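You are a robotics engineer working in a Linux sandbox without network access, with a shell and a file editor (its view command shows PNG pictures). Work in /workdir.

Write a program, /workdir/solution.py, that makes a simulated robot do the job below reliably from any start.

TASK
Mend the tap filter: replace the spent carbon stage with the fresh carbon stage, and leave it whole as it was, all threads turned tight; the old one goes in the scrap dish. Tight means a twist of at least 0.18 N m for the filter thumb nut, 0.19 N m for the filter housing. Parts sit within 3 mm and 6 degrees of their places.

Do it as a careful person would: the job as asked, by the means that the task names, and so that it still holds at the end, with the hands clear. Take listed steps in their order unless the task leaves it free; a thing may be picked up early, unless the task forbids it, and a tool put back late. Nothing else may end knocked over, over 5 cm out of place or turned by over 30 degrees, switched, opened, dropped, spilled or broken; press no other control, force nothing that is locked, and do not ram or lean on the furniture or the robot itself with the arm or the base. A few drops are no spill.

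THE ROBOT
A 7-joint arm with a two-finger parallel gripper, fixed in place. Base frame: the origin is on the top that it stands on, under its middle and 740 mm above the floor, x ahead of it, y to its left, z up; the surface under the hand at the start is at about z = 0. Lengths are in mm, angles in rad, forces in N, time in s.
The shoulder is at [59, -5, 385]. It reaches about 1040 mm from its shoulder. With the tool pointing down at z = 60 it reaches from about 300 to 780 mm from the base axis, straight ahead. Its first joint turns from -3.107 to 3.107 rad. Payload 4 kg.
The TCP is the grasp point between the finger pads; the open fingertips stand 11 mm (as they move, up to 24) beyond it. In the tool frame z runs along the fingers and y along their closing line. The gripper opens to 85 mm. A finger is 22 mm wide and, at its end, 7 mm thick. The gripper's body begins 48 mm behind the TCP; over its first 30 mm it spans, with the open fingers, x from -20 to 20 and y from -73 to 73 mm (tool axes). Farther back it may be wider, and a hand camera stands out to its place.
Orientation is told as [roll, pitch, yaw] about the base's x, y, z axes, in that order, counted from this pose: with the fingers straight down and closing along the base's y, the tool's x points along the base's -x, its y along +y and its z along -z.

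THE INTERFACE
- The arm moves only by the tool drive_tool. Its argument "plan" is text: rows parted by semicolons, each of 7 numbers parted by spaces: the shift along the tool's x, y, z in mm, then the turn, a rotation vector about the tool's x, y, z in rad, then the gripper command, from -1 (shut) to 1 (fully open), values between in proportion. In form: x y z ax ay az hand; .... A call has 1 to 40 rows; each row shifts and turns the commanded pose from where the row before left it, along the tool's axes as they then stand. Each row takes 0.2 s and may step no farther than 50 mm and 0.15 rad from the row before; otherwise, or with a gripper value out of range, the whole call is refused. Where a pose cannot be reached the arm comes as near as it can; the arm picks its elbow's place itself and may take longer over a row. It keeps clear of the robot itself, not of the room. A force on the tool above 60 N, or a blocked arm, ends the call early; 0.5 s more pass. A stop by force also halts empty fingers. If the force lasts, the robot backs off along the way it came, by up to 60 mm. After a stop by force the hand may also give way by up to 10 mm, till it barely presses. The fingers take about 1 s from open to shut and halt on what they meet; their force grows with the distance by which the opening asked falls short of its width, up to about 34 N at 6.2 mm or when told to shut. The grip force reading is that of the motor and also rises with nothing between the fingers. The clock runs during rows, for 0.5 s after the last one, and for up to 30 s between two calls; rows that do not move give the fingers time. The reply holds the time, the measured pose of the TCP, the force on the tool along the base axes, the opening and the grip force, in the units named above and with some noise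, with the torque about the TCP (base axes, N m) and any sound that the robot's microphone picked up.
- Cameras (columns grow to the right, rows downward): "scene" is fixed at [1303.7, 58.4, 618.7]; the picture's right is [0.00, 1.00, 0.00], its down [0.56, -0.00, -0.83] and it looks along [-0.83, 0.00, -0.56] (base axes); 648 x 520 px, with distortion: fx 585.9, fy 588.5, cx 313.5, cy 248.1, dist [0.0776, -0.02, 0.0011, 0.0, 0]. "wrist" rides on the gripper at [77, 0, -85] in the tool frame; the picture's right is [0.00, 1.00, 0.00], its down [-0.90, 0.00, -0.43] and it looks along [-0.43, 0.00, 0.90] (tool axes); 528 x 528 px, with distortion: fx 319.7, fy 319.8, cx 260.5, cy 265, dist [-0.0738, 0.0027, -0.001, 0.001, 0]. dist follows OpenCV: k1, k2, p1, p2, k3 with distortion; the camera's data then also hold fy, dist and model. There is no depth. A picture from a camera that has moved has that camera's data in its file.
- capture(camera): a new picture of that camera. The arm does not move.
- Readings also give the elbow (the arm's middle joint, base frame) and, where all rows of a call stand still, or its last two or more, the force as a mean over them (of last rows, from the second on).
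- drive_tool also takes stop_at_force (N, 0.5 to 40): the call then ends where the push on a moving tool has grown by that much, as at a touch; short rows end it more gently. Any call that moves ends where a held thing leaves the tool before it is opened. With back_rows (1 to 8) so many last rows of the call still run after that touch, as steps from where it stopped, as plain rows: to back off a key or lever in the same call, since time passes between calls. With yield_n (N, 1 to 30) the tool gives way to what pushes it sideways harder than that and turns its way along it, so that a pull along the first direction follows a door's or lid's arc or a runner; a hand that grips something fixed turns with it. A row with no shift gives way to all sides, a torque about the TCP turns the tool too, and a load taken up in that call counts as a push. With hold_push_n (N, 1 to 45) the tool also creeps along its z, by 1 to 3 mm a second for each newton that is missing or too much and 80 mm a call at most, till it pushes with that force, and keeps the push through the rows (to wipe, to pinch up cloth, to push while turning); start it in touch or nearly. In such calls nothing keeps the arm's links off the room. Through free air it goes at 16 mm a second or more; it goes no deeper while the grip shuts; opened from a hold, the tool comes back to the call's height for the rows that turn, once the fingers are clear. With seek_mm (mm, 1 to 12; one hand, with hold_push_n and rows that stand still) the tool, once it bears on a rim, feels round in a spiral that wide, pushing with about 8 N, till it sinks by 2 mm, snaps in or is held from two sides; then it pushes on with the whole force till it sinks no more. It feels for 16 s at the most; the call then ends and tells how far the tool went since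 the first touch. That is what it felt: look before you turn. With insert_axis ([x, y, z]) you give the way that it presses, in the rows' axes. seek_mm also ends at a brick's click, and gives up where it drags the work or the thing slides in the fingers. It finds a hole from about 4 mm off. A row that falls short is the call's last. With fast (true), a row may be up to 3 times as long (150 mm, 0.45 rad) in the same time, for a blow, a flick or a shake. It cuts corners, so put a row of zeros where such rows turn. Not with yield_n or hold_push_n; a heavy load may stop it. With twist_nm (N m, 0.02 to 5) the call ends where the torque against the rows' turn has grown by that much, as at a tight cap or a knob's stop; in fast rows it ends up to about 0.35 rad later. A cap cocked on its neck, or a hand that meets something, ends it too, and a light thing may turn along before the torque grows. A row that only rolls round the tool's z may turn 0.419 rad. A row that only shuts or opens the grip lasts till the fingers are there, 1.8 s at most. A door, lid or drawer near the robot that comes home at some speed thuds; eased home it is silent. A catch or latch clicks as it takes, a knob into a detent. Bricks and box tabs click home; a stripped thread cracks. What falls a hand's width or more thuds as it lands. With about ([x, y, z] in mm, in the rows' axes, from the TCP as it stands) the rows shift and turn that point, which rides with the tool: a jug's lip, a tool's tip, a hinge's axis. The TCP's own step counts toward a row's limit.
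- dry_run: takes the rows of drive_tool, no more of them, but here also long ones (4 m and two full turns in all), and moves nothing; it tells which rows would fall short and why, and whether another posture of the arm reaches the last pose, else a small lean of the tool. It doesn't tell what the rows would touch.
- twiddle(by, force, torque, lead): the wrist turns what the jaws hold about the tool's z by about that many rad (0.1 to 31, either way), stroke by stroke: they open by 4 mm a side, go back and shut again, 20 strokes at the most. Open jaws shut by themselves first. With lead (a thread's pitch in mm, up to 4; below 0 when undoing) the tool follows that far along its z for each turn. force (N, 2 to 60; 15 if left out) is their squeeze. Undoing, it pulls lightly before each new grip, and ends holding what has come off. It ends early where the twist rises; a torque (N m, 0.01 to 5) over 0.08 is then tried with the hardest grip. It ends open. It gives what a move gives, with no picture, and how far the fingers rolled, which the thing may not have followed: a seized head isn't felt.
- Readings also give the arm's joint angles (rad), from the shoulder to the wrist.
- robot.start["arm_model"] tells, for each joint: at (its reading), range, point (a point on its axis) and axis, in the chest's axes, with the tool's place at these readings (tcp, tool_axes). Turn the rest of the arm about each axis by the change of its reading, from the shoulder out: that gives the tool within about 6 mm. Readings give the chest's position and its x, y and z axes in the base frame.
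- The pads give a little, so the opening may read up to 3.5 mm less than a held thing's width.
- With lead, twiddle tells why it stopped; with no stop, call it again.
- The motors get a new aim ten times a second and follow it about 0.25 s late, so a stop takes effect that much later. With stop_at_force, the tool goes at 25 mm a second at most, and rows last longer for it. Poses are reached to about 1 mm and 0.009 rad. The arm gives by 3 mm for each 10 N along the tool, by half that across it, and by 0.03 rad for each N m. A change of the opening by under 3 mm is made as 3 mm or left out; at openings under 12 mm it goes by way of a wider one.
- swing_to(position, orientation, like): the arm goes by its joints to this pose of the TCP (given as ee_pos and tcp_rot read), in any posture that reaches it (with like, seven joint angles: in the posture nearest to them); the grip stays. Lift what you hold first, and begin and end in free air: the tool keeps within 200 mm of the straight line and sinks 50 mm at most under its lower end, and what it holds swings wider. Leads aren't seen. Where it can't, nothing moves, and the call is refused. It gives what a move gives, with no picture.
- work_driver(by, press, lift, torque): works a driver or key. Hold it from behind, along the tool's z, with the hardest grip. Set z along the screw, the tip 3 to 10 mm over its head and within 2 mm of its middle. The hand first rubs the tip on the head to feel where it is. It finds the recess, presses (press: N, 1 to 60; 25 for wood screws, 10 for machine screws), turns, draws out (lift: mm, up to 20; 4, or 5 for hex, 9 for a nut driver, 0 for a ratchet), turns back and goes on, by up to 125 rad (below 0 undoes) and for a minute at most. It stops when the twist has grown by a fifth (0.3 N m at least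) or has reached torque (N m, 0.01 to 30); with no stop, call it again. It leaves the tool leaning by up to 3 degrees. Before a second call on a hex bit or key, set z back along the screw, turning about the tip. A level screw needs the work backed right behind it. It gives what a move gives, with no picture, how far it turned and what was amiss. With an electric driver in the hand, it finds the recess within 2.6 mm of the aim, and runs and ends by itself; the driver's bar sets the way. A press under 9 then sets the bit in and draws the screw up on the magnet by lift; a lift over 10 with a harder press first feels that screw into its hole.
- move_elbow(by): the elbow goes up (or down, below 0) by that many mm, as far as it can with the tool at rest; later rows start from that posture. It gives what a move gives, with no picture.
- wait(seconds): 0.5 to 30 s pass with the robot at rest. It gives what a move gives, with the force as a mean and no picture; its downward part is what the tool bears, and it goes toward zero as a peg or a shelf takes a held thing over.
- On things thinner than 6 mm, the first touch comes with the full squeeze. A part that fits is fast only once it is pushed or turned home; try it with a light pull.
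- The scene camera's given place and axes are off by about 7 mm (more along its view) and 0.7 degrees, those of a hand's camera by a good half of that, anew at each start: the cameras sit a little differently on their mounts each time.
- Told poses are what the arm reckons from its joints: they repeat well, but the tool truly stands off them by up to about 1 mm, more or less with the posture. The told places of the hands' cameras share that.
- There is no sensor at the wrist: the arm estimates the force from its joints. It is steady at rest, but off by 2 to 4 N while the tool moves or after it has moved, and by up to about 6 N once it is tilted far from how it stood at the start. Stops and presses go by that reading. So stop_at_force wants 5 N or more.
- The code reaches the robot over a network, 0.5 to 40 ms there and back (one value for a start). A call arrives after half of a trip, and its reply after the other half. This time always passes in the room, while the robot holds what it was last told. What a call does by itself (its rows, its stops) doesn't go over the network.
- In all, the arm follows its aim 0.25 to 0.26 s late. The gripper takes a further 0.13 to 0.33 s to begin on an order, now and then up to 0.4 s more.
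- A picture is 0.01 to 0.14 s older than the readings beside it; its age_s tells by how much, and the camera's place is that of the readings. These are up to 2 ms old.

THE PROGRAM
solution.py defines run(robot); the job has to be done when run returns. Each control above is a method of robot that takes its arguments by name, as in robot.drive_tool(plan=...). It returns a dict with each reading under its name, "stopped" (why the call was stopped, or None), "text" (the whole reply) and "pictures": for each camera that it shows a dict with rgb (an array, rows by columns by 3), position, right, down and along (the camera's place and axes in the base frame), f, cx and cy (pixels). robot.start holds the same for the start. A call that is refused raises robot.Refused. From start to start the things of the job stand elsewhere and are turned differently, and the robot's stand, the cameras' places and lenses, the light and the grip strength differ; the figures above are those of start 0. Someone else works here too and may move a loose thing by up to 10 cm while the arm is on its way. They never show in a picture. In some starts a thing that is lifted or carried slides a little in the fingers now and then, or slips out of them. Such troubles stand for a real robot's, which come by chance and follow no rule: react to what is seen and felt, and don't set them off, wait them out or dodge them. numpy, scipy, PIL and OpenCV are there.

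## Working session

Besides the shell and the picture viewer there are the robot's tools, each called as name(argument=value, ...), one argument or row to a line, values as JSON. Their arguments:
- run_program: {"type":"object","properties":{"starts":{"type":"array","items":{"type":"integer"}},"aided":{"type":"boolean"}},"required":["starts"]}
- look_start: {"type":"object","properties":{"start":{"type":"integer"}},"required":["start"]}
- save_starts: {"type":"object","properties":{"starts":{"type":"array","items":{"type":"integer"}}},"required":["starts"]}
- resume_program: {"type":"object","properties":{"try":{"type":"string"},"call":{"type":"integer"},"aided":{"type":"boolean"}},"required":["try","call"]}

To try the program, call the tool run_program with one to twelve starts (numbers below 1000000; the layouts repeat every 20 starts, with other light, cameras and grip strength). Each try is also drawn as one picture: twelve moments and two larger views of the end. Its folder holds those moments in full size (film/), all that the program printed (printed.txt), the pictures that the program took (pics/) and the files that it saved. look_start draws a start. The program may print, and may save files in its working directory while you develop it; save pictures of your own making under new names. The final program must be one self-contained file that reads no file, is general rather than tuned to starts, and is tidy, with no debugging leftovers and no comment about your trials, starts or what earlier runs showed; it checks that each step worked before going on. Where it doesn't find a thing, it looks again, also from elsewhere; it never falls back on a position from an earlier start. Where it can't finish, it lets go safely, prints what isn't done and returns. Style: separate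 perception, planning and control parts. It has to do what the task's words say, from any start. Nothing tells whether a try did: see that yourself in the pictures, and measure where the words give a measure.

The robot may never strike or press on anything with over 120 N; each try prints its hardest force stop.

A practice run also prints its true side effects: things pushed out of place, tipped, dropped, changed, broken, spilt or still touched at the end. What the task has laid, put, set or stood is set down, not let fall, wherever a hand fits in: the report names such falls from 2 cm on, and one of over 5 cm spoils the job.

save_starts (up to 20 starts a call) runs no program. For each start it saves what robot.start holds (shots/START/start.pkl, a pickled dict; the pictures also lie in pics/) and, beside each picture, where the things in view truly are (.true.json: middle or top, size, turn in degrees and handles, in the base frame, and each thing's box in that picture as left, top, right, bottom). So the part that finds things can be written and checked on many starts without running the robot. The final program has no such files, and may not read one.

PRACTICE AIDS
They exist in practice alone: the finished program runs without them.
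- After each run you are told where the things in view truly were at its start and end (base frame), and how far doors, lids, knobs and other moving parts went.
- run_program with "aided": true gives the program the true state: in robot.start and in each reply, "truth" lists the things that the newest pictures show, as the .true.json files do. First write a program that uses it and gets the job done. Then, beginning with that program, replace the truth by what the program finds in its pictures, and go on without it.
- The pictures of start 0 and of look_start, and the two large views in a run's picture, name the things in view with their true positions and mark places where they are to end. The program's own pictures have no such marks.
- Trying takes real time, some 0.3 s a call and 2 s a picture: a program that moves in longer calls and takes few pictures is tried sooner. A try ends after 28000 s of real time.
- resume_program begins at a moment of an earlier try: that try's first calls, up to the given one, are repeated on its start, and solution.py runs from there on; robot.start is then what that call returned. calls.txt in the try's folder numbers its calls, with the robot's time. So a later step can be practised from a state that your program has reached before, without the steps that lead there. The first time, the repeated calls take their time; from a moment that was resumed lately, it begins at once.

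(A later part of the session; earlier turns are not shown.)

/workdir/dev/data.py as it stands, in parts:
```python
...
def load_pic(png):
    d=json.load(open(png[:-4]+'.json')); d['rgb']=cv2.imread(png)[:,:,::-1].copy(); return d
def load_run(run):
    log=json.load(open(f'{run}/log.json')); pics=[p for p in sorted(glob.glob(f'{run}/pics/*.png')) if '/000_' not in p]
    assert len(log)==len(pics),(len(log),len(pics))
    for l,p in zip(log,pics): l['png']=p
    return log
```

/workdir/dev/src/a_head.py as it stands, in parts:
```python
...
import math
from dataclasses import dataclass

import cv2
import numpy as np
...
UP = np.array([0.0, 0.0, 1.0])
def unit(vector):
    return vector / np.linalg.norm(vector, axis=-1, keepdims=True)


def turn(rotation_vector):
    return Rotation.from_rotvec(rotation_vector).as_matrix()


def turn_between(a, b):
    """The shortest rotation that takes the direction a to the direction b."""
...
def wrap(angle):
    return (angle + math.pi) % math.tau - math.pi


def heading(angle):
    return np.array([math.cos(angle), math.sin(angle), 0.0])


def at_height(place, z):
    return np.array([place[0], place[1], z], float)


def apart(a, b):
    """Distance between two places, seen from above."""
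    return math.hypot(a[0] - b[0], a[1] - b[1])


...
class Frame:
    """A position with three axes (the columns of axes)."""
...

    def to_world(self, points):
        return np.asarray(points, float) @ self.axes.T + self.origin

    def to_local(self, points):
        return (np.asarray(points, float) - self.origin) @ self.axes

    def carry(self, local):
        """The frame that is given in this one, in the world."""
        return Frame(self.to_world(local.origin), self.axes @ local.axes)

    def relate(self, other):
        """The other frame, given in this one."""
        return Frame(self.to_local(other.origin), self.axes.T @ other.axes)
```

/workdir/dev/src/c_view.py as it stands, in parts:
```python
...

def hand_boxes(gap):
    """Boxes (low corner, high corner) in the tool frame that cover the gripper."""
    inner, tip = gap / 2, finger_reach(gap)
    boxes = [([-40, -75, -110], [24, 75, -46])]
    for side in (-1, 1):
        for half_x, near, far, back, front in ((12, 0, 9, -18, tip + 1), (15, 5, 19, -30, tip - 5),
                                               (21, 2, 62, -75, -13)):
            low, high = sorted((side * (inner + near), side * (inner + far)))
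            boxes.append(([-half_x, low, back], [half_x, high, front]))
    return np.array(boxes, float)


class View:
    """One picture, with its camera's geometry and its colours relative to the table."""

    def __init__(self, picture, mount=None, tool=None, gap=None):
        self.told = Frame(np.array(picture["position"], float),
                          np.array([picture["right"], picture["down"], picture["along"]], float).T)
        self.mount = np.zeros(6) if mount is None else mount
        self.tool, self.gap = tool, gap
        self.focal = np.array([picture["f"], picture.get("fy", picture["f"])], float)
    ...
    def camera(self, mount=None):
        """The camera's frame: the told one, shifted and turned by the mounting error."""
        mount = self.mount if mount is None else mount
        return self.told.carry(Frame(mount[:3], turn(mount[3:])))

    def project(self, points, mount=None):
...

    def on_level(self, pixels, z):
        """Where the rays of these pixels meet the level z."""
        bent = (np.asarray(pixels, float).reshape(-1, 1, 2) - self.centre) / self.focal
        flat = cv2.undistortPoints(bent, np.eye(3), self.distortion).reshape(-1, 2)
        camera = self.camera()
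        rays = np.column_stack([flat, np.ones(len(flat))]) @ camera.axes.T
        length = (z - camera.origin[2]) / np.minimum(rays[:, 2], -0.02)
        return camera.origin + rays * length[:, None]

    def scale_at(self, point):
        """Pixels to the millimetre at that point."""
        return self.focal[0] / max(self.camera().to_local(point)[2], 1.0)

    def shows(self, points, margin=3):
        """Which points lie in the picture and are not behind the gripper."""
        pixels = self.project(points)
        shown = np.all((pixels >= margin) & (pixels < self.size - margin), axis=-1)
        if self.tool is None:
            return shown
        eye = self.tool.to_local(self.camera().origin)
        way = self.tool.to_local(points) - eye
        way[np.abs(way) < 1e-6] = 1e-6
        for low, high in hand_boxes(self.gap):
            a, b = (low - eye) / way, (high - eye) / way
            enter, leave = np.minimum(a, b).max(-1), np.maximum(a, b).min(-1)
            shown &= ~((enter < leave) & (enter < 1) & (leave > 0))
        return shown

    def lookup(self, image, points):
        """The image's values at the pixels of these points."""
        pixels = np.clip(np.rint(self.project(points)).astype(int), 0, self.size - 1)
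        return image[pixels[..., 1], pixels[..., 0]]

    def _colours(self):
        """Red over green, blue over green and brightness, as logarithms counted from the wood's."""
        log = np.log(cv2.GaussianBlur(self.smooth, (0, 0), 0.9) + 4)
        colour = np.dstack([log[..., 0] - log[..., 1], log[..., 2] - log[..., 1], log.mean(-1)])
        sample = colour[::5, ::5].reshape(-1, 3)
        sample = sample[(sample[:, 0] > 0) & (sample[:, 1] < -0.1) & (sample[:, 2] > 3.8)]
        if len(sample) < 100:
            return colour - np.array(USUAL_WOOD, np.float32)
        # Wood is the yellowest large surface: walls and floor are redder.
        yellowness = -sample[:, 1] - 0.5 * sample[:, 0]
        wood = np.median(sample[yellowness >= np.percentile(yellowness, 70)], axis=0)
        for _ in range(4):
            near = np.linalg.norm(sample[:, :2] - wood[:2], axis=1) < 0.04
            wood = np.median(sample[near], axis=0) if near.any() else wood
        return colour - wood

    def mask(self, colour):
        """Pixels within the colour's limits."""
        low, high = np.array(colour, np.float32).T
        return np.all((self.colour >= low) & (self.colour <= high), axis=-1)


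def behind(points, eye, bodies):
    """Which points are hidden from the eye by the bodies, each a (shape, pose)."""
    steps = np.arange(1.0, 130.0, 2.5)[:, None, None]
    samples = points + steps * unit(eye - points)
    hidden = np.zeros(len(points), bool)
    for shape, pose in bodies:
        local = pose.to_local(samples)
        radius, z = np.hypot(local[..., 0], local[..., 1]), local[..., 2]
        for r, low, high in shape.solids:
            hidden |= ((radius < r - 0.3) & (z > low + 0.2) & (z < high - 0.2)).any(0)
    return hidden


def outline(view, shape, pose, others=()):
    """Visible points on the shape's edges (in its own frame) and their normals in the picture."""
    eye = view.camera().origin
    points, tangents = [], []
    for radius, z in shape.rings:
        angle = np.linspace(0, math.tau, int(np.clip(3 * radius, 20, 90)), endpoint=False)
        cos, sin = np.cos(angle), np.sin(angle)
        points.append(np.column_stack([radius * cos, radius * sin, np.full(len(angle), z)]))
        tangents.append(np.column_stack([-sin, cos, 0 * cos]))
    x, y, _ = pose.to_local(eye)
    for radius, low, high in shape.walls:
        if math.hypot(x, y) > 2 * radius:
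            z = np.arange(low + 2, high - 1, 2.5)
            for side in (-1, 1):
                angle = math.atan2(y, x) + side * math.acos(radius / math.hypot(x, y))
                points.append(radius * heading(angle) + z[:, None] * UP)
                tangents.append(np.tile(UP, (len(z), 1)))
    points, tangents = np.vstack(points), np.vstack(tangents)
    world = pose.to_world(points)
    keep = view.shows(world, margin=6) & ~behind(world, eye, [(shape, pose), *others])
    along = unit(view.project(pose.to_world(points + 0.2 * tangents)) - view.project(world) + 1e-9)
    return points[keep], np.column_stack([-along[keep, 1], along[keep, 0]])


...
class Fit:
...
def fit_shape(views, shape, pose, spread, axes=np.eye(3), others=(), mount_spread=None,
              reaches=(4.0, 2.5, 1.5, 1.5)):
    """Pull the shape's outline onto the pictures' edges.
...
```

View /workdir/dev/z.png

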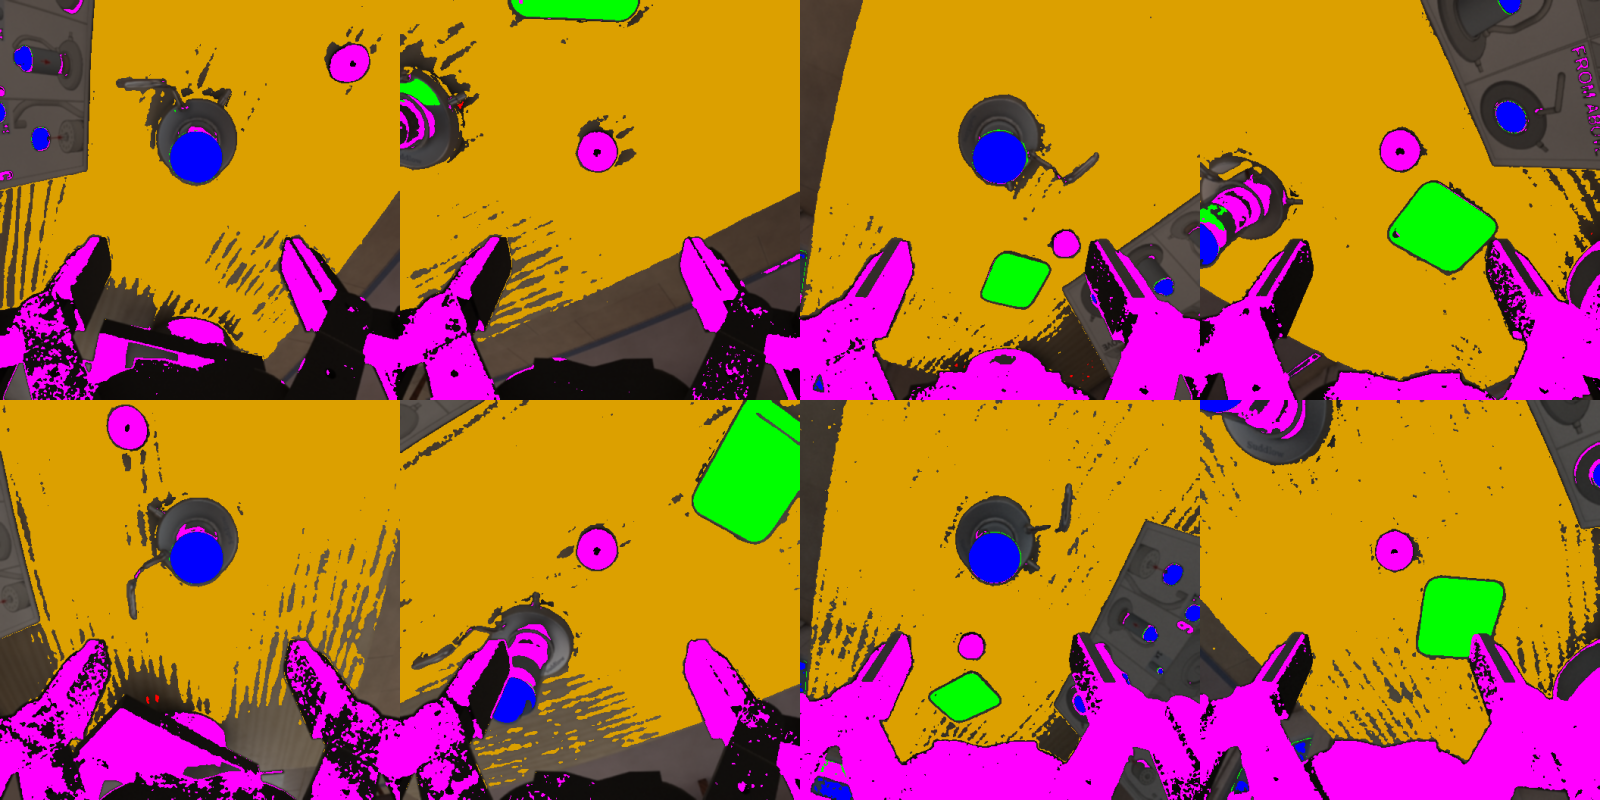

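```bash
cd /workdir && cat > dev/src/b_things.py <<'E'
# ----------------------------------------------------------------------------
# What is known of the things
# ----------------------------------------------------------------------------

@dataclass(frozen=True)
class Shape:
    """A round body. Its frame lies in the middle of its underside, z along its axis."""
    solids: tuple       # (radius, low, high): cylinders that fill it
    rings: tuple        # (radius, z): circular edges
    walls: tuple = ()   # (radius, low, high): sides that show as straight edges

    @property
    def radius(self):
        return max(radius for radius, _, _ in self.solids)

    @property
    def height(self):
        return max(high for _, _, high in self.solids)

    def corners(self):
        return np.vstack([circle(radius, z, 24) for radius, *ends in self.solids for z in ends])


@dataclass(frozen=True)
class Grip:
    height: float       # of the gripped point on the part's axis
    depth: float        # how far that point lies beyond the TCP
    width: float        # the opening that the fingers then read


@dataclass(frozen=True)
class Thread:
    pitch: float
    turn: float         # from where it takes to where it is tight

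    def rise(self, angle):
        return self.pitch * angle / math.tau


@dataclass(frozen=True)
class Part:
    name: str
    shape: Shape
    colour: tuple
    patch: tuple        # (radius, z) of a circle within the coloured portion
    seat: float         # height of its underside in the closed filter
    end_grip: Grip
    side_grip: Grip
    thread: Thread = None


# Limits of log(red / green), log(blue / green) and log(brightness), counted from the table's wood.
USUAL_WOOD = (0.15, -0.23, 4.85)
WOOD = ((-0.045, 0.03), (-0.07, 0.03), (-0.8, 0.45))
BLUE = ((-1.6, -0.33), (0.42, 1.5), (-2.0, 0.6))
TEAL = ((-0.42, -0.185), (0.1, 0.33), (-0.7, 0.5))
BLACK = ((-0.3, -0.02), (0.1, 0.42), (-2.6, -0.45))
WHITE = ((-0.2, -0.02), (0.08, 0.32), (-0.15, 0.9))
OLIVE = ((-0.03, 0.25), (-0.5, -0.07), (-1.6, -0.2))

STAGE = Shape(solids=((23.8, 0.5, 23), (23.2, 0, 24)),
              rings=((23.3, 24), (6.6, 24), (24, 0.8), (6.6, 0)), walls=((23.9, 1, 23),))
STAGE_GRIP = Grip(14, 12, 47.7)
NUT_GRIP = Grip(9, 16, 31.2)
FRESH = Part("fresh carbon stage", STAGE, BLACK, (11, 20), 48, STAGE_GRIP, STAGE_GRIP)
SPENT = Part("spent carbon stage", STAGE, OLIVE, (11, 20), 48, STAGE_GRIP, STAGE_GRIP)
SEDIMENT = Part("sediment stage", STAGE, WHITE, (11, 20), 72, STAGE_GRIP, STAGE_GRIP)
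NUT = Part("thumb nut",
           Shape(solids=((15.3, 2, 14), (14.5, 0, 15)),
                 rings=((14.9, 15), (4.6, 14.9), (15.3, 2), (4.6, 0)), walls=((15.5, 1, 14),)),
           BLUE, (10, 12), 96, NUT_GRIP, NUT_GRIP, Thread(1.25, 37.7))
HOUSING = Part("housing",
               Shape(solids=((27.5, 0, 96), (29.5, 96, 97.5), (27, 97.5, 101), (16.7, 101, 117)),
                     rings=((16.7, 117.3), (29.8, 97.2), (27.5, 0)), walls=((27.5, 0, 95), (18, 103, 117))),
               BLUE, (11, 108), 24, Grip(110, 15, 36), Grip(75, 14, 55), Thread(3.0, 12.6))

FOOT = Shape(solids=((58, 0, 22),), rings=((58.5, 22), (35.25, 31.5), (31.75, 31)))
CLOSED_FILTER = Part("filter",
                     Shape(solids=FOOT.solids + tuple((radius, low + HOUSING.seat, high + HOUSING.seat)
                                                      for radius, low, high in HOUSING.shape.solids),
                           rings=((16.7, 141.3), (29.8, 121.2), (58.5, 22))),
                     BLUE, (20, 123), 0, HOUSING.end_grip, HOUSING.side_grip)
MINERAL_TOP = 48
ROD_TOP = 108
# Middle lines of the two pipes, in the foot's frame, whose x points to the spout.
SPOUT = ((54, 0, 22), (81, 0, 55), (84, 0, 108), (87, 6, 119), (102, 42, 118), (104, 47, 96))
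INLET = ((34, -50, 16), (46, -68, 16))
DISH_HALF_SIZE = (65, 55)
DISH_FLOOR, DISH_RIM = 5, 25

SHOULDER = np.array([60.0, 0.0, 385.0])
WRIST_BEHIND_TCP = 310
WRIST_REACH = 722
WIDEST_GAP = 85
POINTING_DOWN = np.diag([-1.0, 1.0, -1.0])


def finger_boxes(gap):
    """Boxes (low corner, high corner) in the tool's frame that cover the fingers."""
    tip = np.interp(gap, [0, 35, 48, 60, 72, 85], [24, 22.5, 21, 19, 16, 11])
    boxes = []
    for side in (-1, 1):
        for half_x, near, far, back, front in ((11.5, 0, 8, -18, tip), (15, 5, 19, -30, tip - 6),
                                               (21, 2, 45, -75, -13)):
            low, high = sorted((side * (gap / 2 + near), side * (gap / 2 + far)))
            boxes.append(((-half_x, low, back), (half_x, high, front)))
    return boxes


PALM_BOX = ((-24, -75, -80), (24, 75, -46))
WRIST_BOXES = (((-42, -48, -360), (42, 48, -78)),
               ((50, -28, -130), (103, 28, -62)),
               ((-60, -28, -145), (-40, 28, -106)))


E
python3 - <<'E'
import re
s=open('/workdir/dev/src/a_head.py').read()
s=s.replace('''def at_height(place, z):''','''def circle(radius, z, count):
    angle = np.linspace(0, math.tau, count, endpoint=False)
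    return np.column_stack([radius * np.cos(angle), radius * np.sin(angle), np.full(count, z)])


def dots_along(corners, spacing):
    """Evenly spaced points on the line through these corners."""
    corners = np.asarray(corners, float)
    return np.vstack([np.linspace(a, b, math.ceil(np.linalg.norm(b - a) / spacing) + 1)
                      for a, b in zip(corners, corners[1:])])


def at_height(place, z):''')
s=s.replace('''    def to_world(self, points):''','''    def shifted(self, shift):
        return Frame(self.origin + shift, self.axes)

    def turned(self, rotation_vector, pivot):
        rotation = turn(rotation_vector)
        return Frame(pivot + rotation @ (self.origin - pivot), rotation @ self.axes)

    def inverse(self):
        return Frame(-self.origin @ self.axes, self.axes.T)

    def to_world(self, points):''')
s=s.replace('''        return Frame(self.to_local(other.origin), self.axes.T @ other.axes)''','''        return self.inverse().carry(other)''')
s=s.replace('from dataclasses import dataclass\n','from dataclasses import dataclass\nfrom functools import lru_cache\n')
open('/workdir/dev/src/a_head.py','w').write(s)
s=open('/workdir/dev/src/c_view.py').read()
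i,j=s.index('def hand_boxes'),s.index('class View')
s=s[:i]+'EDGE_STRENGTH = 0.05\n\n\n'+s[j:]
s=s.replace('''        if self.tool is None:
            return shown
        eye = self.tool.to_local(self.camera().origin)
        way = self.tool.to_local(points) - eye
        way[np.abs(way) < 1e-6] = 1e-6
        for low, high in hand_boxes(self.gap):
            a, b = (low - eye) / way, (high - eye) / way
            enter, leave = np.minimum(a, b).max(-1), np.maximum(a, b).min(-1)
            shown &= ~((enter < leave) & (enter < 1) & (leave > 0))
        return shown
''','''        if self.tool is None:
            return shown
        eye = self.tool.to_local(self.camera().origin)
        way = self.tool.to_local(points[shown]) - eye
        way[np.abs(way) < 1e-6] = 1e-6
        hidden = np.zeros(len(way), bool)
        for low, high in np.array([PALM_BOX, *finger_boxes(self.gap)]):
            a, b = (low - 1 - eye) / way, (high + 1 - eye) / way
            enter, leave = np.minimum(a, b).max(-1), np.maximum(a, b).min(-1)
            hidden |= (enter < leave) & (enter < 1) & (leave > 0)
        shown[shown] = ~hidden
        return shown
''')
i,j=s.index('    def lookup'),s.index('    def _colours')
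s=s[:i]+'''    def sees(self, colour, points):
        """Which of the points show that colour."""
        pixels = np.clip(np.rint(self.project(points)).astype(int), 0, self.size - 1)
        found = self.colour[pixels[..., 1], pixels[..., 0]]
        low, high = np.array(colour, np.float32).T
        return np.all((found >= low) & (found <= high), axis=-1)

'''+s[j:]
i,j=s.index('\n    def mask'),s.index('\n\ndef behind')
s=s[:i]+s[j:]
i,j=s.index('    def on_level'),s.index('    def scale_at')
s=s[:i]+s[j:]
s=s.replace('''        angle = np.linspace(0, math.tau, int(np.clip(3 * radius, 20, 90)), endpoint=False)
        cos, sin = np.cos(angle), np.sin(angle)
        points.append(np.column_stack([radius * cos, radius * sin, np.full(len(angle), z)]))
        tangents.append(np.column_stack([-sin, cos, 0 * cos]))
''','''        points.append(circle(radius, z, int(np.clip(3 * radius, 20, 90))))
        tangents.append(np.cross(UP, points[-1]) / radius)
''')
open('/workdir/dev/src/c_view.py','w').write(s)
E
cat > dev/src/d_find.py <<'E'
CELL = 4.0
GRID_X, GRID_Y = np.meshgrid(np.arange(-60, 960, CELL), np.arange(-900, 900, CELL), indexing="ij")
GRID_RANGE = np.hypot(GRID_X - SHOULDER[0], GRID_Y)
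WORK_ZONE = (GRID_RANGE > 170) & (GRID_RANGE < 900)


def cell_place(index, z=0.0):
    return np.array([GRID_X[tuple(index)], GRID_Y[tuple(index)], z])


def cell_of(points):
    index = np.rint((np.asarray(points)[..., :2] - (GRID_X[0, 0], GRID_Y[0, 0])) / CELL).astype(int)
    index = np.clip(index, 0, np.array(GRID_X.shape) - 1)
    return index[..., 0], index[..., 1]


def blur(grid, width):
    return cv2.GaussianBlur(grid.astype(np.float32), (0, 0), width / CELL)


def from_above(view, z, *colours):
    """Maps of the level z: which cells the view shows, and which of them in each colour."""
    points = np.dstack([GRID_X, GRID_Y, np.full(GRID_X.shape, z)])
    shown = WORK_ZONE.copy()
    shown[shown] = view.shows(points[shown])
    maps = [shown]
    for colour in colours:
        maps.append(shown.copy())
        maps[-1][shown] = view.sees(colour, points[shown])
    return maps


def colour_share(view, colour, points):
    points = points[view.shows(points)]
    return float(view.sees(colour, points).mean()) if len(points) >= 6 else 0.0


def likeness(view, part, fit):
    """How well both the outline and the colour agree with the part, from 0 to 1."""
    patch = fit.pose.to_world(circle(*part.patch, 24))
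    return fit.support * min(1.0, colour_share(view, part.colour, patch) / 0.7)


def on_wood(view, place, radius):
    """Whether bare table surrounds the place, as it doesn't with a drawing on the leaflet."""
    around = np.vstack([circle(radius + extra, 0, 36) for extra in (20, 35, 50)])
    return colour_share(view, WOOD, around + at_height(place, 0)) > 0.3


def colour_spots(view, part, z, count=4):
    """The places on the level z where the part's colour gathers in a spot of about its size."""
    _, coloured = from_above(view, z, part.colour)
    size = min(part.shape.radius, 26)
    contrast = blur(coloured, 0.6 * size) - blur(coloured, 1.5 * size)
    peaks = np.argwhere((contrast == ndimage.maximum_filter(contrast, 7)) & (contrast > 0.15))
    peaks = sorted(peaks, key=lambda index: -contrast[tuple(index)])
    places = [cell_place(index, z) for index in peaks]
    return [place for place in places if on_wood(view, place, part.shape.radius)][:count]


def fit_standing(view, part, pose, others=(), reaches=(8, 4, 2.5, 1.5, 1.5)):
    """Fit a part that keeps its height and its tilt; a lying one may also have turned."""
    spread = [5, 5, 0, 0, 0, 0.3 if pose.tilt > 0.3 else 0]
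    return fit_shape([view], part.shape, pose, spread, others=others, reaches=reaches)


def sightings(view, part, may_lie=True):
    """Poses on the table in which the view may show the part, the likeliest first: (likeness, pose)."""
    patch_z = part.patch[1]
    guesses = [Frame.along(at_height(place, 0)) for place in colour_spots(view, part, patch_z)]
    if may_lie:
        centre_z = patch_z if part is HOUSING else part.shape.height / 2
        for place in colour_spots(view, part, part.shape.radius - 1, count=2):
            for axis in circle(1, 0, 16 if part is HOUSING else 10):
                guesses.append(Frame.along(place - centre_z * axis, axis))
    fits = [fit_standing(view, part, guess, reaches=(8, 4, 2, 1.5)) for guess in guesses]
    return sorted(((likeness(view, part, fit), fit.pose) for fit in fits), key=lambda item: -item[0])


def find_dish(views):
    """The dish's frame, x along its long side, or None."""
    shown, teal, wood = np.sum([from_above(view, DISH_RIM - 5, TEAL, WOOD) for view in views], axis=0)
    evidence = ((teal - wood) / np.maximum(shown, 1)).astype(np.float32)
    x, y = np.mgrid[-22:23, -22:23] * CELL
    best_score, best = 0.35, None
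    for angle in np.arange(0, math.pi, math.radians(5)):
        along, across = x * math.cos(angle) + y * math.sin(angle), y * math.cos(angle) - x * math.sin(angle)
        inside = (np.abs(along) < DISH_HALF_SIZE[0]) & (np.abs(across) < DISH_HALF_SIZE[1])
        score = cv2.filter2D(evidence, -1, inside.astype(np.float32) / inside.sum())
        index = np.unravel_index(score.argmax(), score.shape)
        if score[index] > best_score and on_wood(views[-1], cell_place(index), max(DISH_HALF_SIZE) + 10):
            best_score, best = score[index], Frame(cell_place(index), turn(angle * UP))
    return best


def find_spout(views, centre):
    """The foot's frame, turned so that its pipes lie on what stands out from the wood in the views."""
    pipes = np.vstack([dots_along(SPOUT, 4), dots_along(INLET, 3)])
    feet = [Frame(centre, turn(angle * UP)) for angle in np.arange(0, math.tau, math.radians(2))]
    points = np.array([foot.to_world(pipes) for foot in feet])
    total, count = np.zeros(points.shape[:2]), np.zeros(points.shape[:2])
    for view in views:
        grain = view.colour - cv2.medianBlur(view.colour, 5)
        grain = np.linalg.norm(view.colour - cv2.GaussianBlur(view.colour, (0, 0), 6) + grain, axis=-1)
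        grain = cv2.GaussianBlur(np.minimum(grain, 0.2), (0, 0), 1.5)
        grain -= cv2.GaussianBlur(grain, (0, 0), 10)
        pixels = view.project(points).astype(np.float32)
        shown = view.shows(points)
        total += cv2.remap(grain, pixels[..., 0], pixels[..., 1], cv2.INTER_LINEAR) * shown
        count += shown
    return feet[int(np.argmax((total / np.maximum(count, 1)).mean(axis=1)))]


def calibrate(views, pose):
    """Fit the closed filter and the hand camera's mounting error to views from all sides."""
    return fit_shape(views, CLOSED_FILTER.shape, pose, [5, 5, 0, 0, 0, 0],
                     mount_spread=[3, 3, 4, 0.008, 0.008, 0.008], reaches=(14, 10, 6, 4, 2.5, 1.5, 1.5))


def fit_held(view, part, hold):
    """The pose of a gripped part in the tool's frame, sought about hold; it can slide and rock on the pads."""
    def refit(guess, reaches):
        return fit_shape([view], part.shape, view.tool.carry(guess), [2.5, 0, 2.5, 0, 0.05, 0],
                         axes=view.tool.axes, reaches=reaches)

    fit = refit(hold, (6, 4, 2.5, 1.5, 1.5))
    if fit.support < 0.5:
        guesses = [hold.turned([0, pitch, 0], np.array([0, 0, 12.0])).shifted([x, 0, z])
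                   for x in (-5, 0, 5) for z in (0, 6) for pitch in (-0.2, 0, 0.2)]
        fit = max([fit] + [refit(guess, (10, 5, 2.5, 1.5)) for guess in guesses], key=lambda f: f.support)
    return Fit(view.tool.relate(fit.pose), fit.support, fit.mount)


E
cat > dev/build.sh <<'E'
#!/bin/bash
# build.sh [extra dev file]
cd /workdir; cat dev/src/[a-h]_*.py $1 > solution.py
E
chmod +x dev/build.sh
cat > dev/env.py <<'E'
import glob,pickle,time
for _f in sorted(glob.glob('dev/src/[a-h]_*.py')): exec(compile(open(_f).read(),_f,'exec'))
from dev.data import *
from dev.mont import montage
np.set_printoptions(precision=2,suppress=True,linewidth=200)
def toolof(l): return Frame(np.array(l['p']),Rotation.from_euler('xyz',l['rpy']).as_matrix()@np.diag([-1.,1,-1]))
def draw(v,shape,pose,others=(),zoom=3,half=73):
    pts,n=outline(v,shape,pose,others); px=v.project(pose.to_world(pts)); c=np.clip(v.project(pose.to_world([0,0,shape.height/2])).astype(int),0,v.size-1)
    im=cv2.copyMakeBorder(v.smooth[...,::-1].astype(np.uint8),half,half,half,half,0)[c[1]:c[1]+2*half,c[0]:c[0]+2*half]
    im=cv2.resize(im,None,fx=zoom,fy=zoom,interpolation=cv2.INTER_CUBIC)
    for p in (px-c+half+.5)*zoom-.5: cv2.circle(im,tuple(np.rint(p).astype(int)),1,(0,255,255),-1)
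    return im
E
cat > dev/t1.py <<'E'
from dev.env import *
for s in range(20):
    st=pickle.load(open(f'shots/{s}/start.pkl','rb')); T={t['name']:t for t in json.load(open(f'shots/{s}/pics/000_scene.true.json'))['things']}
    t0=time.time(); v=View(st['pictures']['scene']); out=f'{s}: '
    for part,n in ((CLOSED_FILTER,'filter housing'),(FRESH,'fresh carbon stage')):
        S=sightings(v,part,False); out+=str([(round(l,2),round(apart(p.origin,T[n]['centre'])) if n in T else None) for l,p in S])+' '
    d=find_dish([v]); D=T.get('filter scrap')
    out+=str(None if d is None or D is None else (round(apart(d.origin,D['top'])),round(math.degrees(wrap(2*(math.atan2(d.axes[1,0],d.axes[0,0])-math.radians(D['yaw'])))/2))))
    print(out,round(time.time()-t0,1))
for s in (0,9,10,11):
    L=load_run(f'runs/011_start{s}'); V=[View(load_pic(l['png']),None,toolof(l),l['gap']) for l in L[:6]]
    S=sightings(V[0],CLOSED_FILTER,False); f=calibrate(V,S[0][1])
    for v in V: v.mount=f.mount
    ft=find_spout(V[:3],f.pose.origin); print([round(l,2) for l,p in S],f.support,f.pose.origin,f.mount[:3],round(math.degrees(math.atan2(ft.axes[1,0],ft.axes[0,0]))-90)%360,L[0]['truth']['filter foot']['yaw']%360)
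E
python3 -m dev.t1
```

```text
0: [(0.79, 3), (0.07, 363), (0.06, 276), (0.01, 167)] [(0.97, 4), (0.53, 217), (0.46, 336), (0.35, 178)] (3, 1) 0.5
1: [(0.89, 27), (0.13, 352), (0.06, 324)] [(0.96, 24), (0.31, 146), (0.24, 830), (0.18, 826)] (23, 5) 0.4
2: [(0.88, 8), (0.11, 480), (0.08, 385), (0.04, 227)] [(0.97, 11), (0.47, 264), (0.46, 178), (0.09, 148)] (9, 1) 0.5
3: [(0.71, 19), (0.37, 679), (0.12, 164), (0.09, 208)] [(0.91, 16)] (27, -4) 0.4
4: [(0.81, 23), (0.15, 402), (0.12, 353), (0.01, 233)] [(0.8, 27), (0.7, 384), (0.48, 471), (0.15, 85)] (23, 1) 0.5
5: [(0.62, 13), (0.14, 205), (0.05, 164), (0.05, 192)] [(0.95, 9), (0.76, 231), (0.32, 167)] (10, 0) 0.4
6: [(0.75, 40), (0.15, 338), (0.08, 290), (0.06, 246)] [(0.96, 29), (0.26, 127), (0.2, 184), (0.18, 820)] (28, 0) 0.5
7: [(0.71, 13), (0.13, 456), (0.08, 456), (0.05, 432)] [(0.97, 15), (0.5, 354), (0.4, 312), (0.39, 107)] (16, 0) 0.4
8: [(0.75, 22), (0.16, 523), (0.03, 420), (0.02, 254)] [(0.88, 14), (0.53, 410), (0.47, 459), (0.46, 314)] (12, 0) 0.4
9: [(0.73, 18), (0.28, 535), (0.2, 354), (0.08, 303)] [(0.95, 15)] (22, 1) 0.4
10: [(0.88, 29), (0.13, 372), (0.08, 371)] [(0.9, 30), (0.56, 401), (0.52, 429), (0.28, 134)] (27, -2) 0.4
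11: [(0.83, 11), (0.14, 357), (0.08, 305), (0.04, 217)] [(0.95, 7), (0.54, 211), (0.43, 293), (0.32, 129)] (11, 1) 0.4
12: [(0.91, 6), (0.05, 281)] [(0.97, 4), (0.55, 310), (0.34, 195), (0.34, 226)] (5, 4) 0.4
13: [(0.82, 27), (0.13, 443), (0.07, 394), (0.0, 317)] [(0.97, 22), (0.37, 197), (0.37, 143), (0.28, 654)] (21, -1) 0.4
14: [(0.78, 12), (0.1, 434), (0.08, 348), (0.06, 220)] [(0.98, 7), (0.63, 258), (0.43, 385), (0.27, 159)] (7, 0) 0.5
15: [(0.83, 12), (0.15, 262), (0.09, 226), (0.03, 199)] [(0.97, 12), (0.59, 229), (0.42, 344), (0.21, 214)] (13, -1) 0.5
16: [(0.65, 6), (0.09, 418), (0.04, 193), (0.03, 605)] [(0.97, 7)] (8, 0) 0.4
17: [(0.85, 17), (0.16, 414), (0.02, 315), (0.0, 174)] [(0.97, 16), (0.49, 473), (0.38, 155), (0.32, 396)] (13, -1) 0.5
18: [(0.84, 10), (0.12, 343), (0.07, 293), (0.0, 230)] [(0.96, 11), (0.5, 204), (0.25, 185), (0.17, 132)] (9, -2) 0.5
19: [(0.87, 9), (0.15, 377), (0.11, 309), (0.06, 181)] [(0.95, 10), (0.61, 251), (0.55, 138), (0.28, 215)] (10, -1) 0.5
[0.87] 0.8994229183841714 [495.74 161.21   0.  ] [ 1.01  2.98 -0.82] 312 312.0
[0.93] 0.8915365653245686 [ 620.66 -174.02    0.  ] [0.06 0.99 1.67] 140 141.0
[0.84] 0.8379934210526315 [403.8  284.92   0.  ] [0.55 1.3  2.98] 60 60.0
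[0.54] 0.8618421052631579 [ 638.56 -214.23    0.  ] [ 3.85  1.39 -9.76] 182 181.0
```

```bash
cd /workdir && cat > dev/src/e_plan.py <<'E'
# ----------------------------------------------------------------------------
# Planning
# ----------------------------------------------------------------------------

ROLL_LIMIT = 2.2
LEAN_LIMIT = 0.9
CROSSING_LEVEL = 138


def bearing(place):
    return math.atan2(place[1] - SHOULDER[1], place[0] - SHOULDER[0])


def tool_pose(place, roll, lean=(0.0, 0.0, 0.0)):
    """The tool pointing down, but for the lean. At roll 0 the wrist joint is in the middle of its range."""
    yaw = roll + bearing(place) - math.pi
    return Frame(np.array(place, float), turn(lean) @ turn(yaw * UP) @ POINTING_DOWN)


def lean_of(tool):
    return Rotation.from_matrix(turn_between(-UP, tool.axis)).as_rotvec()


def roll_of(tool):
    x = turn(-lean_of(tool)) @ tool.axes[:, 0]
    return wrap(math.atan2(x[1], x[0]) - bearing(tool.origin))


def in_reach(tool):
    wrist = tool.origin - WRIST_BEHIND_TCP * tool.axis
    return np.linalg.norm(wrist - SHOULDER) < WRIST_REACH and apart(wrist, SHOULDER) > 190


def brought_in_reach(tool):
    """The same place, with the tool leaning outward as far as that takes."""
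    outward = np.cross(heading(bearing(tool.origin)), UP)
    leaning = (tool.turned(angle * outward, tool.origin) for angle in np.arange(0, 0.8, 0.02))
    return next((pose for pose in leaning if in_reach(pose)), tool)


def path_between(start, goal, step, turn_step=0.12):
    """Poses from start to goal, along which the wrist never rolls through its end stop."""
    ends = np.array([[*tool.origin, roll_of(tool), *lean_of(tool)] for tool in (start, goal)])
    change = ends[1] - ends[0]
    sweep = abs(change[3] + bearing(goal.origin) - bearing(start.origin)) + np.linalg.norm(change[4:])
    count = max(1, math.ceil(np.linalg.norm(change[:3]) / step), math.ceil(sweep / turn_step))
    return [tool_pose(row[:3], row[3], row[4:]) for row in np.linspace(*ends, count + 1)[1:]]


@lru_cache(maxsize=None)
def hand_points(gap):
    """Points on the surface of the hand, in the tool's frame."""
    points = []
    for low, high in (PALM_BOX, *WRIST_BOXES, *finger_boxes(gap)):
        ticks = [np.linspace(a, b, math.ceil((b - a) / (12 if b - a < 200 else 30)) + 1) for a, b in zip(low, high)]
        box = np.stack(np.meshgrid(*ticks), -1).reshape(-1, 3)
        points.append(box[(np.isclose(box, low) | np.isclose(box, high)).any(axis=1)])
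    return np.vstack(points)


def columns_along(points, radius):
    """Upright columns (x, y, radius, top) that cover a tube through the points."""
    return [(x, y, radius, z + radius) for x, y, z in points]


class Bench:
    """What is known of the table and of where the things are."""

    def __init__(self):
        self.foot = None
        self.dish = None
        self.poses = {}
        self.blocked = []
        self.wood = np.zeros(GRID_X.shape, bool)
        self.table = np.zeros(GRID_X.shape, bool)
        self.terrain = np.zeros(GRID_X.shape)

    def seated(self, part):
        return Frame.along(at_height(self.foot.origin, part.seat))

    def on_rod(self, part):
        return part in self.poses and apart(self.poses[part].origin, self.foot.origin) < 10

    def move_foot(self, centre):
        shift = at_height(centre, 0) - self.foot.origin
        for part in [part for part in self.poses if self.on_rod(part)]:
            self.poses[part] = self.poses[part].shifted(shift)
        self.foot = self.foot.shifted(shift)

    def columns(self, without=None):
        """The things as upright columns: rows of x, y, radius, top."""
        x, y, _ = self.foot.origin
        columns = [(x, y, 64, 23), (x, y, 36, 32), (x, y, 24, MINERAL_TOP), (x, y, 5, ROD_TOP)]
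        for pipe in (SPOUT, INLET):
            columns += columns_along(self.foot.to_world(dots_along(pipe, 9)), 6)
        if self.dish is not None:
            a, b = np.array(DISH_HALF_SIZE) - 5
            rim = [(a, b), (-a, b), (-a, -b), (a, -b), (a, b)]
            columns += columns_along(self.dish.to_world(dots_along([(*c, DISH_RIM - 5) for c in rim], 9)), 5)
        for part, pose in self.poses.items():
            if part is not without:
                radius, height = part.shape.radius, part.shape.height
                if pose.tilt < 0.2:
                    columns.append((*pose.origin[:2], radius, pose.origin[2] + height))
                else:
                    columns += columns_along(dots_along(pose.to_world([0 * UP, height * UP]), 15), radius)
        return np.array(columns + [(x, y, 30, 30) for x, y, _ in self.blocked])

    def distance_to_things(self, without=None):
        distance = np.full(GRID_X.shape, np.inf)
        for x, y, radius, _ in self.columns(without):
            distance = np.minimum(distance, np.hypot(GRID_X - x, GRID_Y - y) - radius)
        return distance

    def map_table(self, views):
        """Extend the map of bare table. All else counts as a steep slope, like the leaflet's face."""
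        for view in views:
            self.wood |= from_above(view, 0, WOOD)[1]
        level = (blur(self.wood, 6) > 0.5) | (self.distance_to_things() < 15)
        if self.dish is not None:
            level |= np.hypot(GRID_X - self.dish.origin[0], GRID_Y - self.dish.origin[1]) < 70
        regions, _ = ndimage.label(ndimage.binary_closing(level, iterations=3))
        self.table |= regions == regions[cell_of(self.foot.origin)]
        self.terrain = np.minimum(1.7 * CELL * ndimage.distance_transform_edt(~self.table), 270)


class Obstacles:
    """Tells how near the hand comes to the things on the bench."""

    def __init__(self, bench, without=None):
        self.columns = bench.columns(without)
        self.terrain = bench.terrain

    def _aside(self, points):
        return np.hypot(points[:, :1] - self.columns[:, 0], points[:, 1:2] - self.columns[:, 1]) - self.columns[:, 2]

    def risk(self, points, floor):
        """Infinite if the points touch something or reach the floor level; else the smaller the better."""
        if points[:, 2].min() < floor + 1:
            return math.inf
        gaps = np.maximum(self._aside(points), points[:, 2:] - self.columns[:, 3]).min(axis=0)
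        ground = self.terrain[cell_of(points)]
        slope_gap = np.min(0.5 * (points[:, 2] - ground), where=ground > 0, initial=100.0)
        if gaps.min() < 1:
            return math.inf
        return float(np.exp(-gaps / 10).sum() + 3 * math.exp(-slope_gap / 15))

    def rise_to_clear(self, points):
        """How far the points have to rise to pass over everything with room to spare."""
        tops = np.where(self._aside(points) < 25, self.columns[:, 3], 0).max(axis=1)
        tops = np.maximum(tops, self.terrain[cell_of(points)]) + 13
        return float((np.maximum(tops, CROSSING_LEVEL) - points[:, 2]).max())


def plan_crossing(obstacles, start, goal, points):
    """Way points up, across and down to the goal for a hand and load that fill these points."""
    across = [start, *path_between(start, goal, 20)]
    level = max(tool.origin[2] + obstacles.rise_to_clear(tool.to_world(points)) for tool in across)
    tops = [tool.shifted(max(0.0, level - tool.origin[2]) * UP) for tool in (start, goal)]
    return [*map(brought_in_reach, tops), goal]


def pose_cost(obstacles, tool, gap, floor, roll):
    """How poor a pose is for the hand; roll is the wrist roll that is preferred."""
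    lean = np.linalg.norm(lean_of(tool))
    if lean > LEAN_LIMIT or abs(roll_of(tool)) > ROLL_LIMIT or not in_reach(tool):
        return math.inf
    inward = max(0.0, -tool.axis @ heading(bearing(tool.origin)))
    return (obstacles.risk(tool.to_world(hand_points(round(gap))), floor)
            + 0.15 * (roll_of(tool) - roll) ** 2 + lean + 6 * inward ** 2)


def best_of(options):
    """The option with the least cost, which is its first item; None if all are impossible."""
    best = min(options, key=lambda option: option[0], default=(math.inf,))
    return best if math.isfinite(best[0]) else None


def opening_for(grip):
    return grip.width + 19


def plan_grip(bench, part, roll=0.0):
    """(cost, tool pose, grip) for taking the part across its axis, as nearly end-on as can be."""
    obstacles, pose = Obstacles(bench, without=part), bench.poses[part]
    lying = pose.tilt > 0.8
    grip = part.side_grip if lying else part.end_grip
    level_line = unit(np.cross(UP, pose.axis)) if lying else pose.axes[:, 0]
    floor = pose.to_world(part.shape.corners())[:, 2].min()
    options = []
    for angle in (0, math.pi) if lying else np.arange(0, math.tau, math.tau / 24):
        closing = turn(angle * pose.axis) @ level_line
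        for pitch in np.radians([0] if bench.on_rod(part) else [0, 12, -12, 25, -25, 45, -45, 60, -60, 90, -90]):
            z = turn(pitch * closing) @ -pose.axis
            tool = Frame(pose.to_world(grip.height * UP) - grip.depth * z,
                         np.column_stack([np.cross(closing, z), closing, z]))
            cost = pose_cost(obstacles, tool, opening_for(grip), floor, roll)
            options.append((cost + 8 * abs(pitch), tool, grip))
    return best_of(options)


def resting(part, place, axes):
    """The pose in which the part, so turned, touches the level of the place with its lowest point."""
    pose = Frame(np.zeros(3), axes)
    centre = pose.to_world(part.shape.height / 2 * UP)
    lowest = pose.to_world(part.shape.corners())[:, 2].min()
    return pose.shifted(np.asarray(place) - at_height(centre, lowest))


def plan_set_down(bench, part, hold, place, gap, roll=0.0, slants=(0.0,)):
    """(cost, tool pose) that sets the held part on the place, upright or at one of these slants."""
    obstacles, options = Obstacles(bench, without=part), []
    outward = np.cross(heading(bearing(place)), UP)
    for angle in np.arange(0, math.tau, math.tau / 24):
        upright = turn(angle * UP)
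        lean = lean_of(Frame(np.zeros(3), upright @ hold.axes.T))
        for slant in slants:
            way = -unit(lean) if np.linalg.norm(lean) > 0.6 else outward
            tool = resting(part, place, turn(slant * way) @ upright).carry(hold.inverse())
            options.append((pose_cost(obstacles, tool, gap, place[2], roll) + 6 * slant, tool))
    return best_of(options)


def plan_lay_down(bench, part, hold, place, gap):
    """(cost, tool pose) that lays the held part with its top toward the robot, handy for standing it up."""
    obstacles, options = Obstacles(bench, without=part), []
    for aside in np.arange(-1.2, 1.21, 0.3):
        axis = -heading(bearing(place) + aside)
        for spin in np.arange(0, math.tau, math.tau / 72):
            tool = resting(part, place, turn(spin * axis) @ turn_between(UP, axis)).carry(hold.inverse())
            if abs(tool.axes[2, 1]) < 0.05:
                options.append((pose_cost(obstacles, tool, gap, place[2], 0.0) + abs(aside), tool))
    return best_of(options)


def parking_places(bench, part, count=5):
    """Places on the bare table, best first: well clear of its edges and of the other things."""
    to_edge = CELL * ndimage.distance_transform_edt(bench.table & WORK_ZONE)
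    to_things = bench.distance_to_things(without=part)
    if HOUSING in bench.poses and part is not HOUSING:
        x, y, _ = bench.poses[HOUSING].origin
        to_things = np.minimum(to_things, np.hypot(GRID_X - x, GRID_Y - y) - 70)
    wanted = 150 if part is HOUSING else 100
    room = np.minimum(np.minimum(to_edge, to_things + 15), wanted)
    from_filter = np.hypot(GRID_X - bench.foot.origin[0], GRID_Y - bench.foot.origin[1])
    worth = room - 0.12 * from_filter - 0.4 * np.maximum(np.abs(GRID_RANGE - 480) - 120, 0)
    worth[(room < part.shape.radius + 25) | (GRID_RANGE < 300) | (GRID_RANGE > 680)] = -np.inf
    for _ in range(count):
        index = np.unravel_index(worth.argmax(), worth.shape)
        if np.isfinite(worth[index]):
            place = cell_place(index)
            worth[np.hypot(GRID_X - place[0], GRID_Y - place[1]) < 50] = -np.inf
            yield place


E
cat > dev/src/f_arm.py <<'E'
# ----------------------------------------------------------------------------
# Control
# ----------------------------------------------------------------------------

class Mishap(Exception):
    """A step did not go as planned."""


class Arm:
    """Moves the tool through given poses and keeps the newest readings."""

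    MOST_ROWS = 40

    def __init__(self, robot):
        self.robot = robot
        self.reading = robot.start
        self.aim = self.tool
        self.fingers = 1.0

    @property
    def tool(self):
        rotation = Rotation.from_euler("xyz", self.reading["tcp_rot"]).as_matrix()
        return Frame(np.array(self.reading["ee_pos"], float), rotation @ POINTING_DOWN)

    @property
    def gap(self):
        return self.reading["finger_gap"]

    @property
    def lift_force(self):
        """Upward force on the tool: above zero when it presses down, below when it pulls."""
        return self.reading.get("mean force", self.reading["ft_force"])[2]

    @property
    def twist(self):
        """Torque on the tool against a clockwise turn."""
        return self.reading["wrist_torque"][2]

    def follow(self, poses, **options):
        """Drive through the poses, one row each. True if a stop that was asked for ended the move."""
        for first in range(0, len(poses), self.MOST_ROWS):
            rows = []
            for pose in poses[first:first + self.MOST_ROWS]:
                step = self.aim.relate(pose)
                rows.append((*step.origin, *Rotation.from_matrix(step.axes).as_rotvec(), self.fingers))
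                self.aim = pose
            plan = "; ".join(" ".join(f"{value:.4f}" for value in row) for row in rows)
            self.reading = self.robot.drive_tool(plan=plan, **options)
            stopped = self.reading["stopped"]
            astray = np.linalg.norm(self.tool.origin - self.aim.origin) > 5 and "hold_push_n" not in options
            if stopped or astray:
                self.aim = self.tool
                if stopped and "asked" in stopped:
                    return True
                raise Mishap(stopped or "the arm fell short of its aim")
        return False

    def move(self, goal, step=35.0):
        """A move through free air. What the arm then reads also tells where its aim truly lies."""
        self.follow(path_between(self.aim, goal, step))
        miss = self.aim.relate(self.tool)
        half_turn = turn(Rotation.from_matrix(miss.axes).as_rotvec() / 3)
        self.aim = self.aim.carry(Frame(miss.origin / 3, half_turn))

    def feel(self, goal, step=2.5, force=6.0):
        """Move gently toward the goal. True if the tool touched something on the way."""
        return self.follow(path_between(self.aim, goal, step), stop_at_force=force)

    def screw(self, pivot, angle, rise, step, **options):
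        """Turn about the upright axis through the pivot, anticlockwise from above, while rising."""
        shares = np.linspace(0, 1, math.ceil(abs(angle) / step) + 1)[1:]
        return self.follow([self.aim.turned(share * angle * UP, pivot).shifted(share * rise * UP)
                            for share in shares], **options)

    def set_fingers(self, gap):
        self.fingers = min(2 * gap / WIDEST_GAP - 1, 1.0)
        self.follow([self.aim])

    def rest(self):
        self.reading = self.robot.wait(seconds=0.5)

    def straighten(self, roll):
        """Bring the elbow back into the arm's upright plane. The tool must be high and free."""
        place = self.tool.origin
        yaw = wrap(roll + bearing(place) - math.pi)
        try:
            self.reading = self.robot.swing_to(position=place.tolist(), orientation=[0.0, 0.0, yaw],
                                               like=[-bearing(place), 0.6, 0.0, 1.6, 0.0, 0.94, roll])
        except self.robot.Refused:
            return
        self.aim = self.tool


class Eyes:
    """Takes pictures and keeps the hand camera's mounting error."""

    def __init__(self, robot, arm):
        self.robot, self.arm = robot, arm
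        self.mount = np.zeros(6)

    def from_hand(self):
        self.arm.rest()
        picture = self.robot.capture(camera="wrist")["pictures"]["wrist"]
        return View(picture, self.mount, self.arm.tool, self.arm.gap)

    def from_outside(self):
        return View(self.robot.capture(camera="scene")["pictures"]["scene"])


E
grep -h "swing" runs/012_start*/printed.txt | cut -c1-250; python3 - <<'E'
import pickle,numpy as np,math
for s in (0,5,9,15):
    st=pickle.load(open(f'/workdir/shots/{s}/start.pkl','rb')); p=st['ee_pos']
    print(p, round(math.atan2(p[1],p[0]-60),2), st['joint angles'], st['arm_model']['joints'][0] if 'joints' in st['arm_model'] else st['arm_model'].keys())
E
```

```text
[swing] t: 9.1 | p: [495.2, 160.3, 280.1] | r: [-0.002, -0.002, -2.787] | F: [-0.2, -0.3, -0.6] | tq: [0.17, -0.13, 0.11] | gap: 85.2 | j3,7 -0.02 -0.00
[swing] t: 8.1 | p: [403.8, 284.3, 280.1] | r: [-0.004, 0.0, -2.451] | F: [-1.2, -1.3, -0.2] | tq: [0.1, 0.03, 0.05] | gap: 85.3 | j3,7 -0.00 0.01
[swing] t: 8.7 | p: [638.0, -214.8, 279.6] | r: [0.0, -0.005, 2.784] | F: [-0.4, 1.8, -0.1] | tq: [-0.24, -0.12, 0.02] | gap: 85.1 | j3,7 0.34 0.15
[swing] t: 9.5 | p: [622.3, -175.2, 279.9] | r: [0.002, -0.004, 2.836] | F: [0.4, 0.4, 0.4] | tq: [-0.15, 0.18, -0.05] | gap: 85.3 | j3,7 0.37 0.17
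[441.7, 137.6, 349.5] 0.35 [-0.215, 0.387, -0.775, 1.689, 0.29, 1.183, 2.508] dict_keys(['at', 'range', 'point', 'axis', 'slides', 'tcp', 'tool_axes'])
[215.4, 461.3, 273.7] 1.25 [1.159, 0.548, -0.129, 1.566, 0.079, 1.031, 1.831] dict_keys(['at', 'range', 'point', 'axis', 'slides', 'tcp', 'tool_axes'])
[542.8, -0.4, 347.6] -0.0 [0.719, 0.792, 1.415, 1.478, -0.78, 1.527, -2.466] dict_keys(['at', 'range', 'point', 'axis', 'slides', 'tcp', 'tool_axes'])
[-55.8, -456.4, 344.7] -1.82 [-1.754, 0.433, 0.103, 1.504, -0.045, 1.206, -1.279] dict_keys(['at', 'range', 'point', 'axis', 'slides', 'tcp', 'tool_axes'])
```

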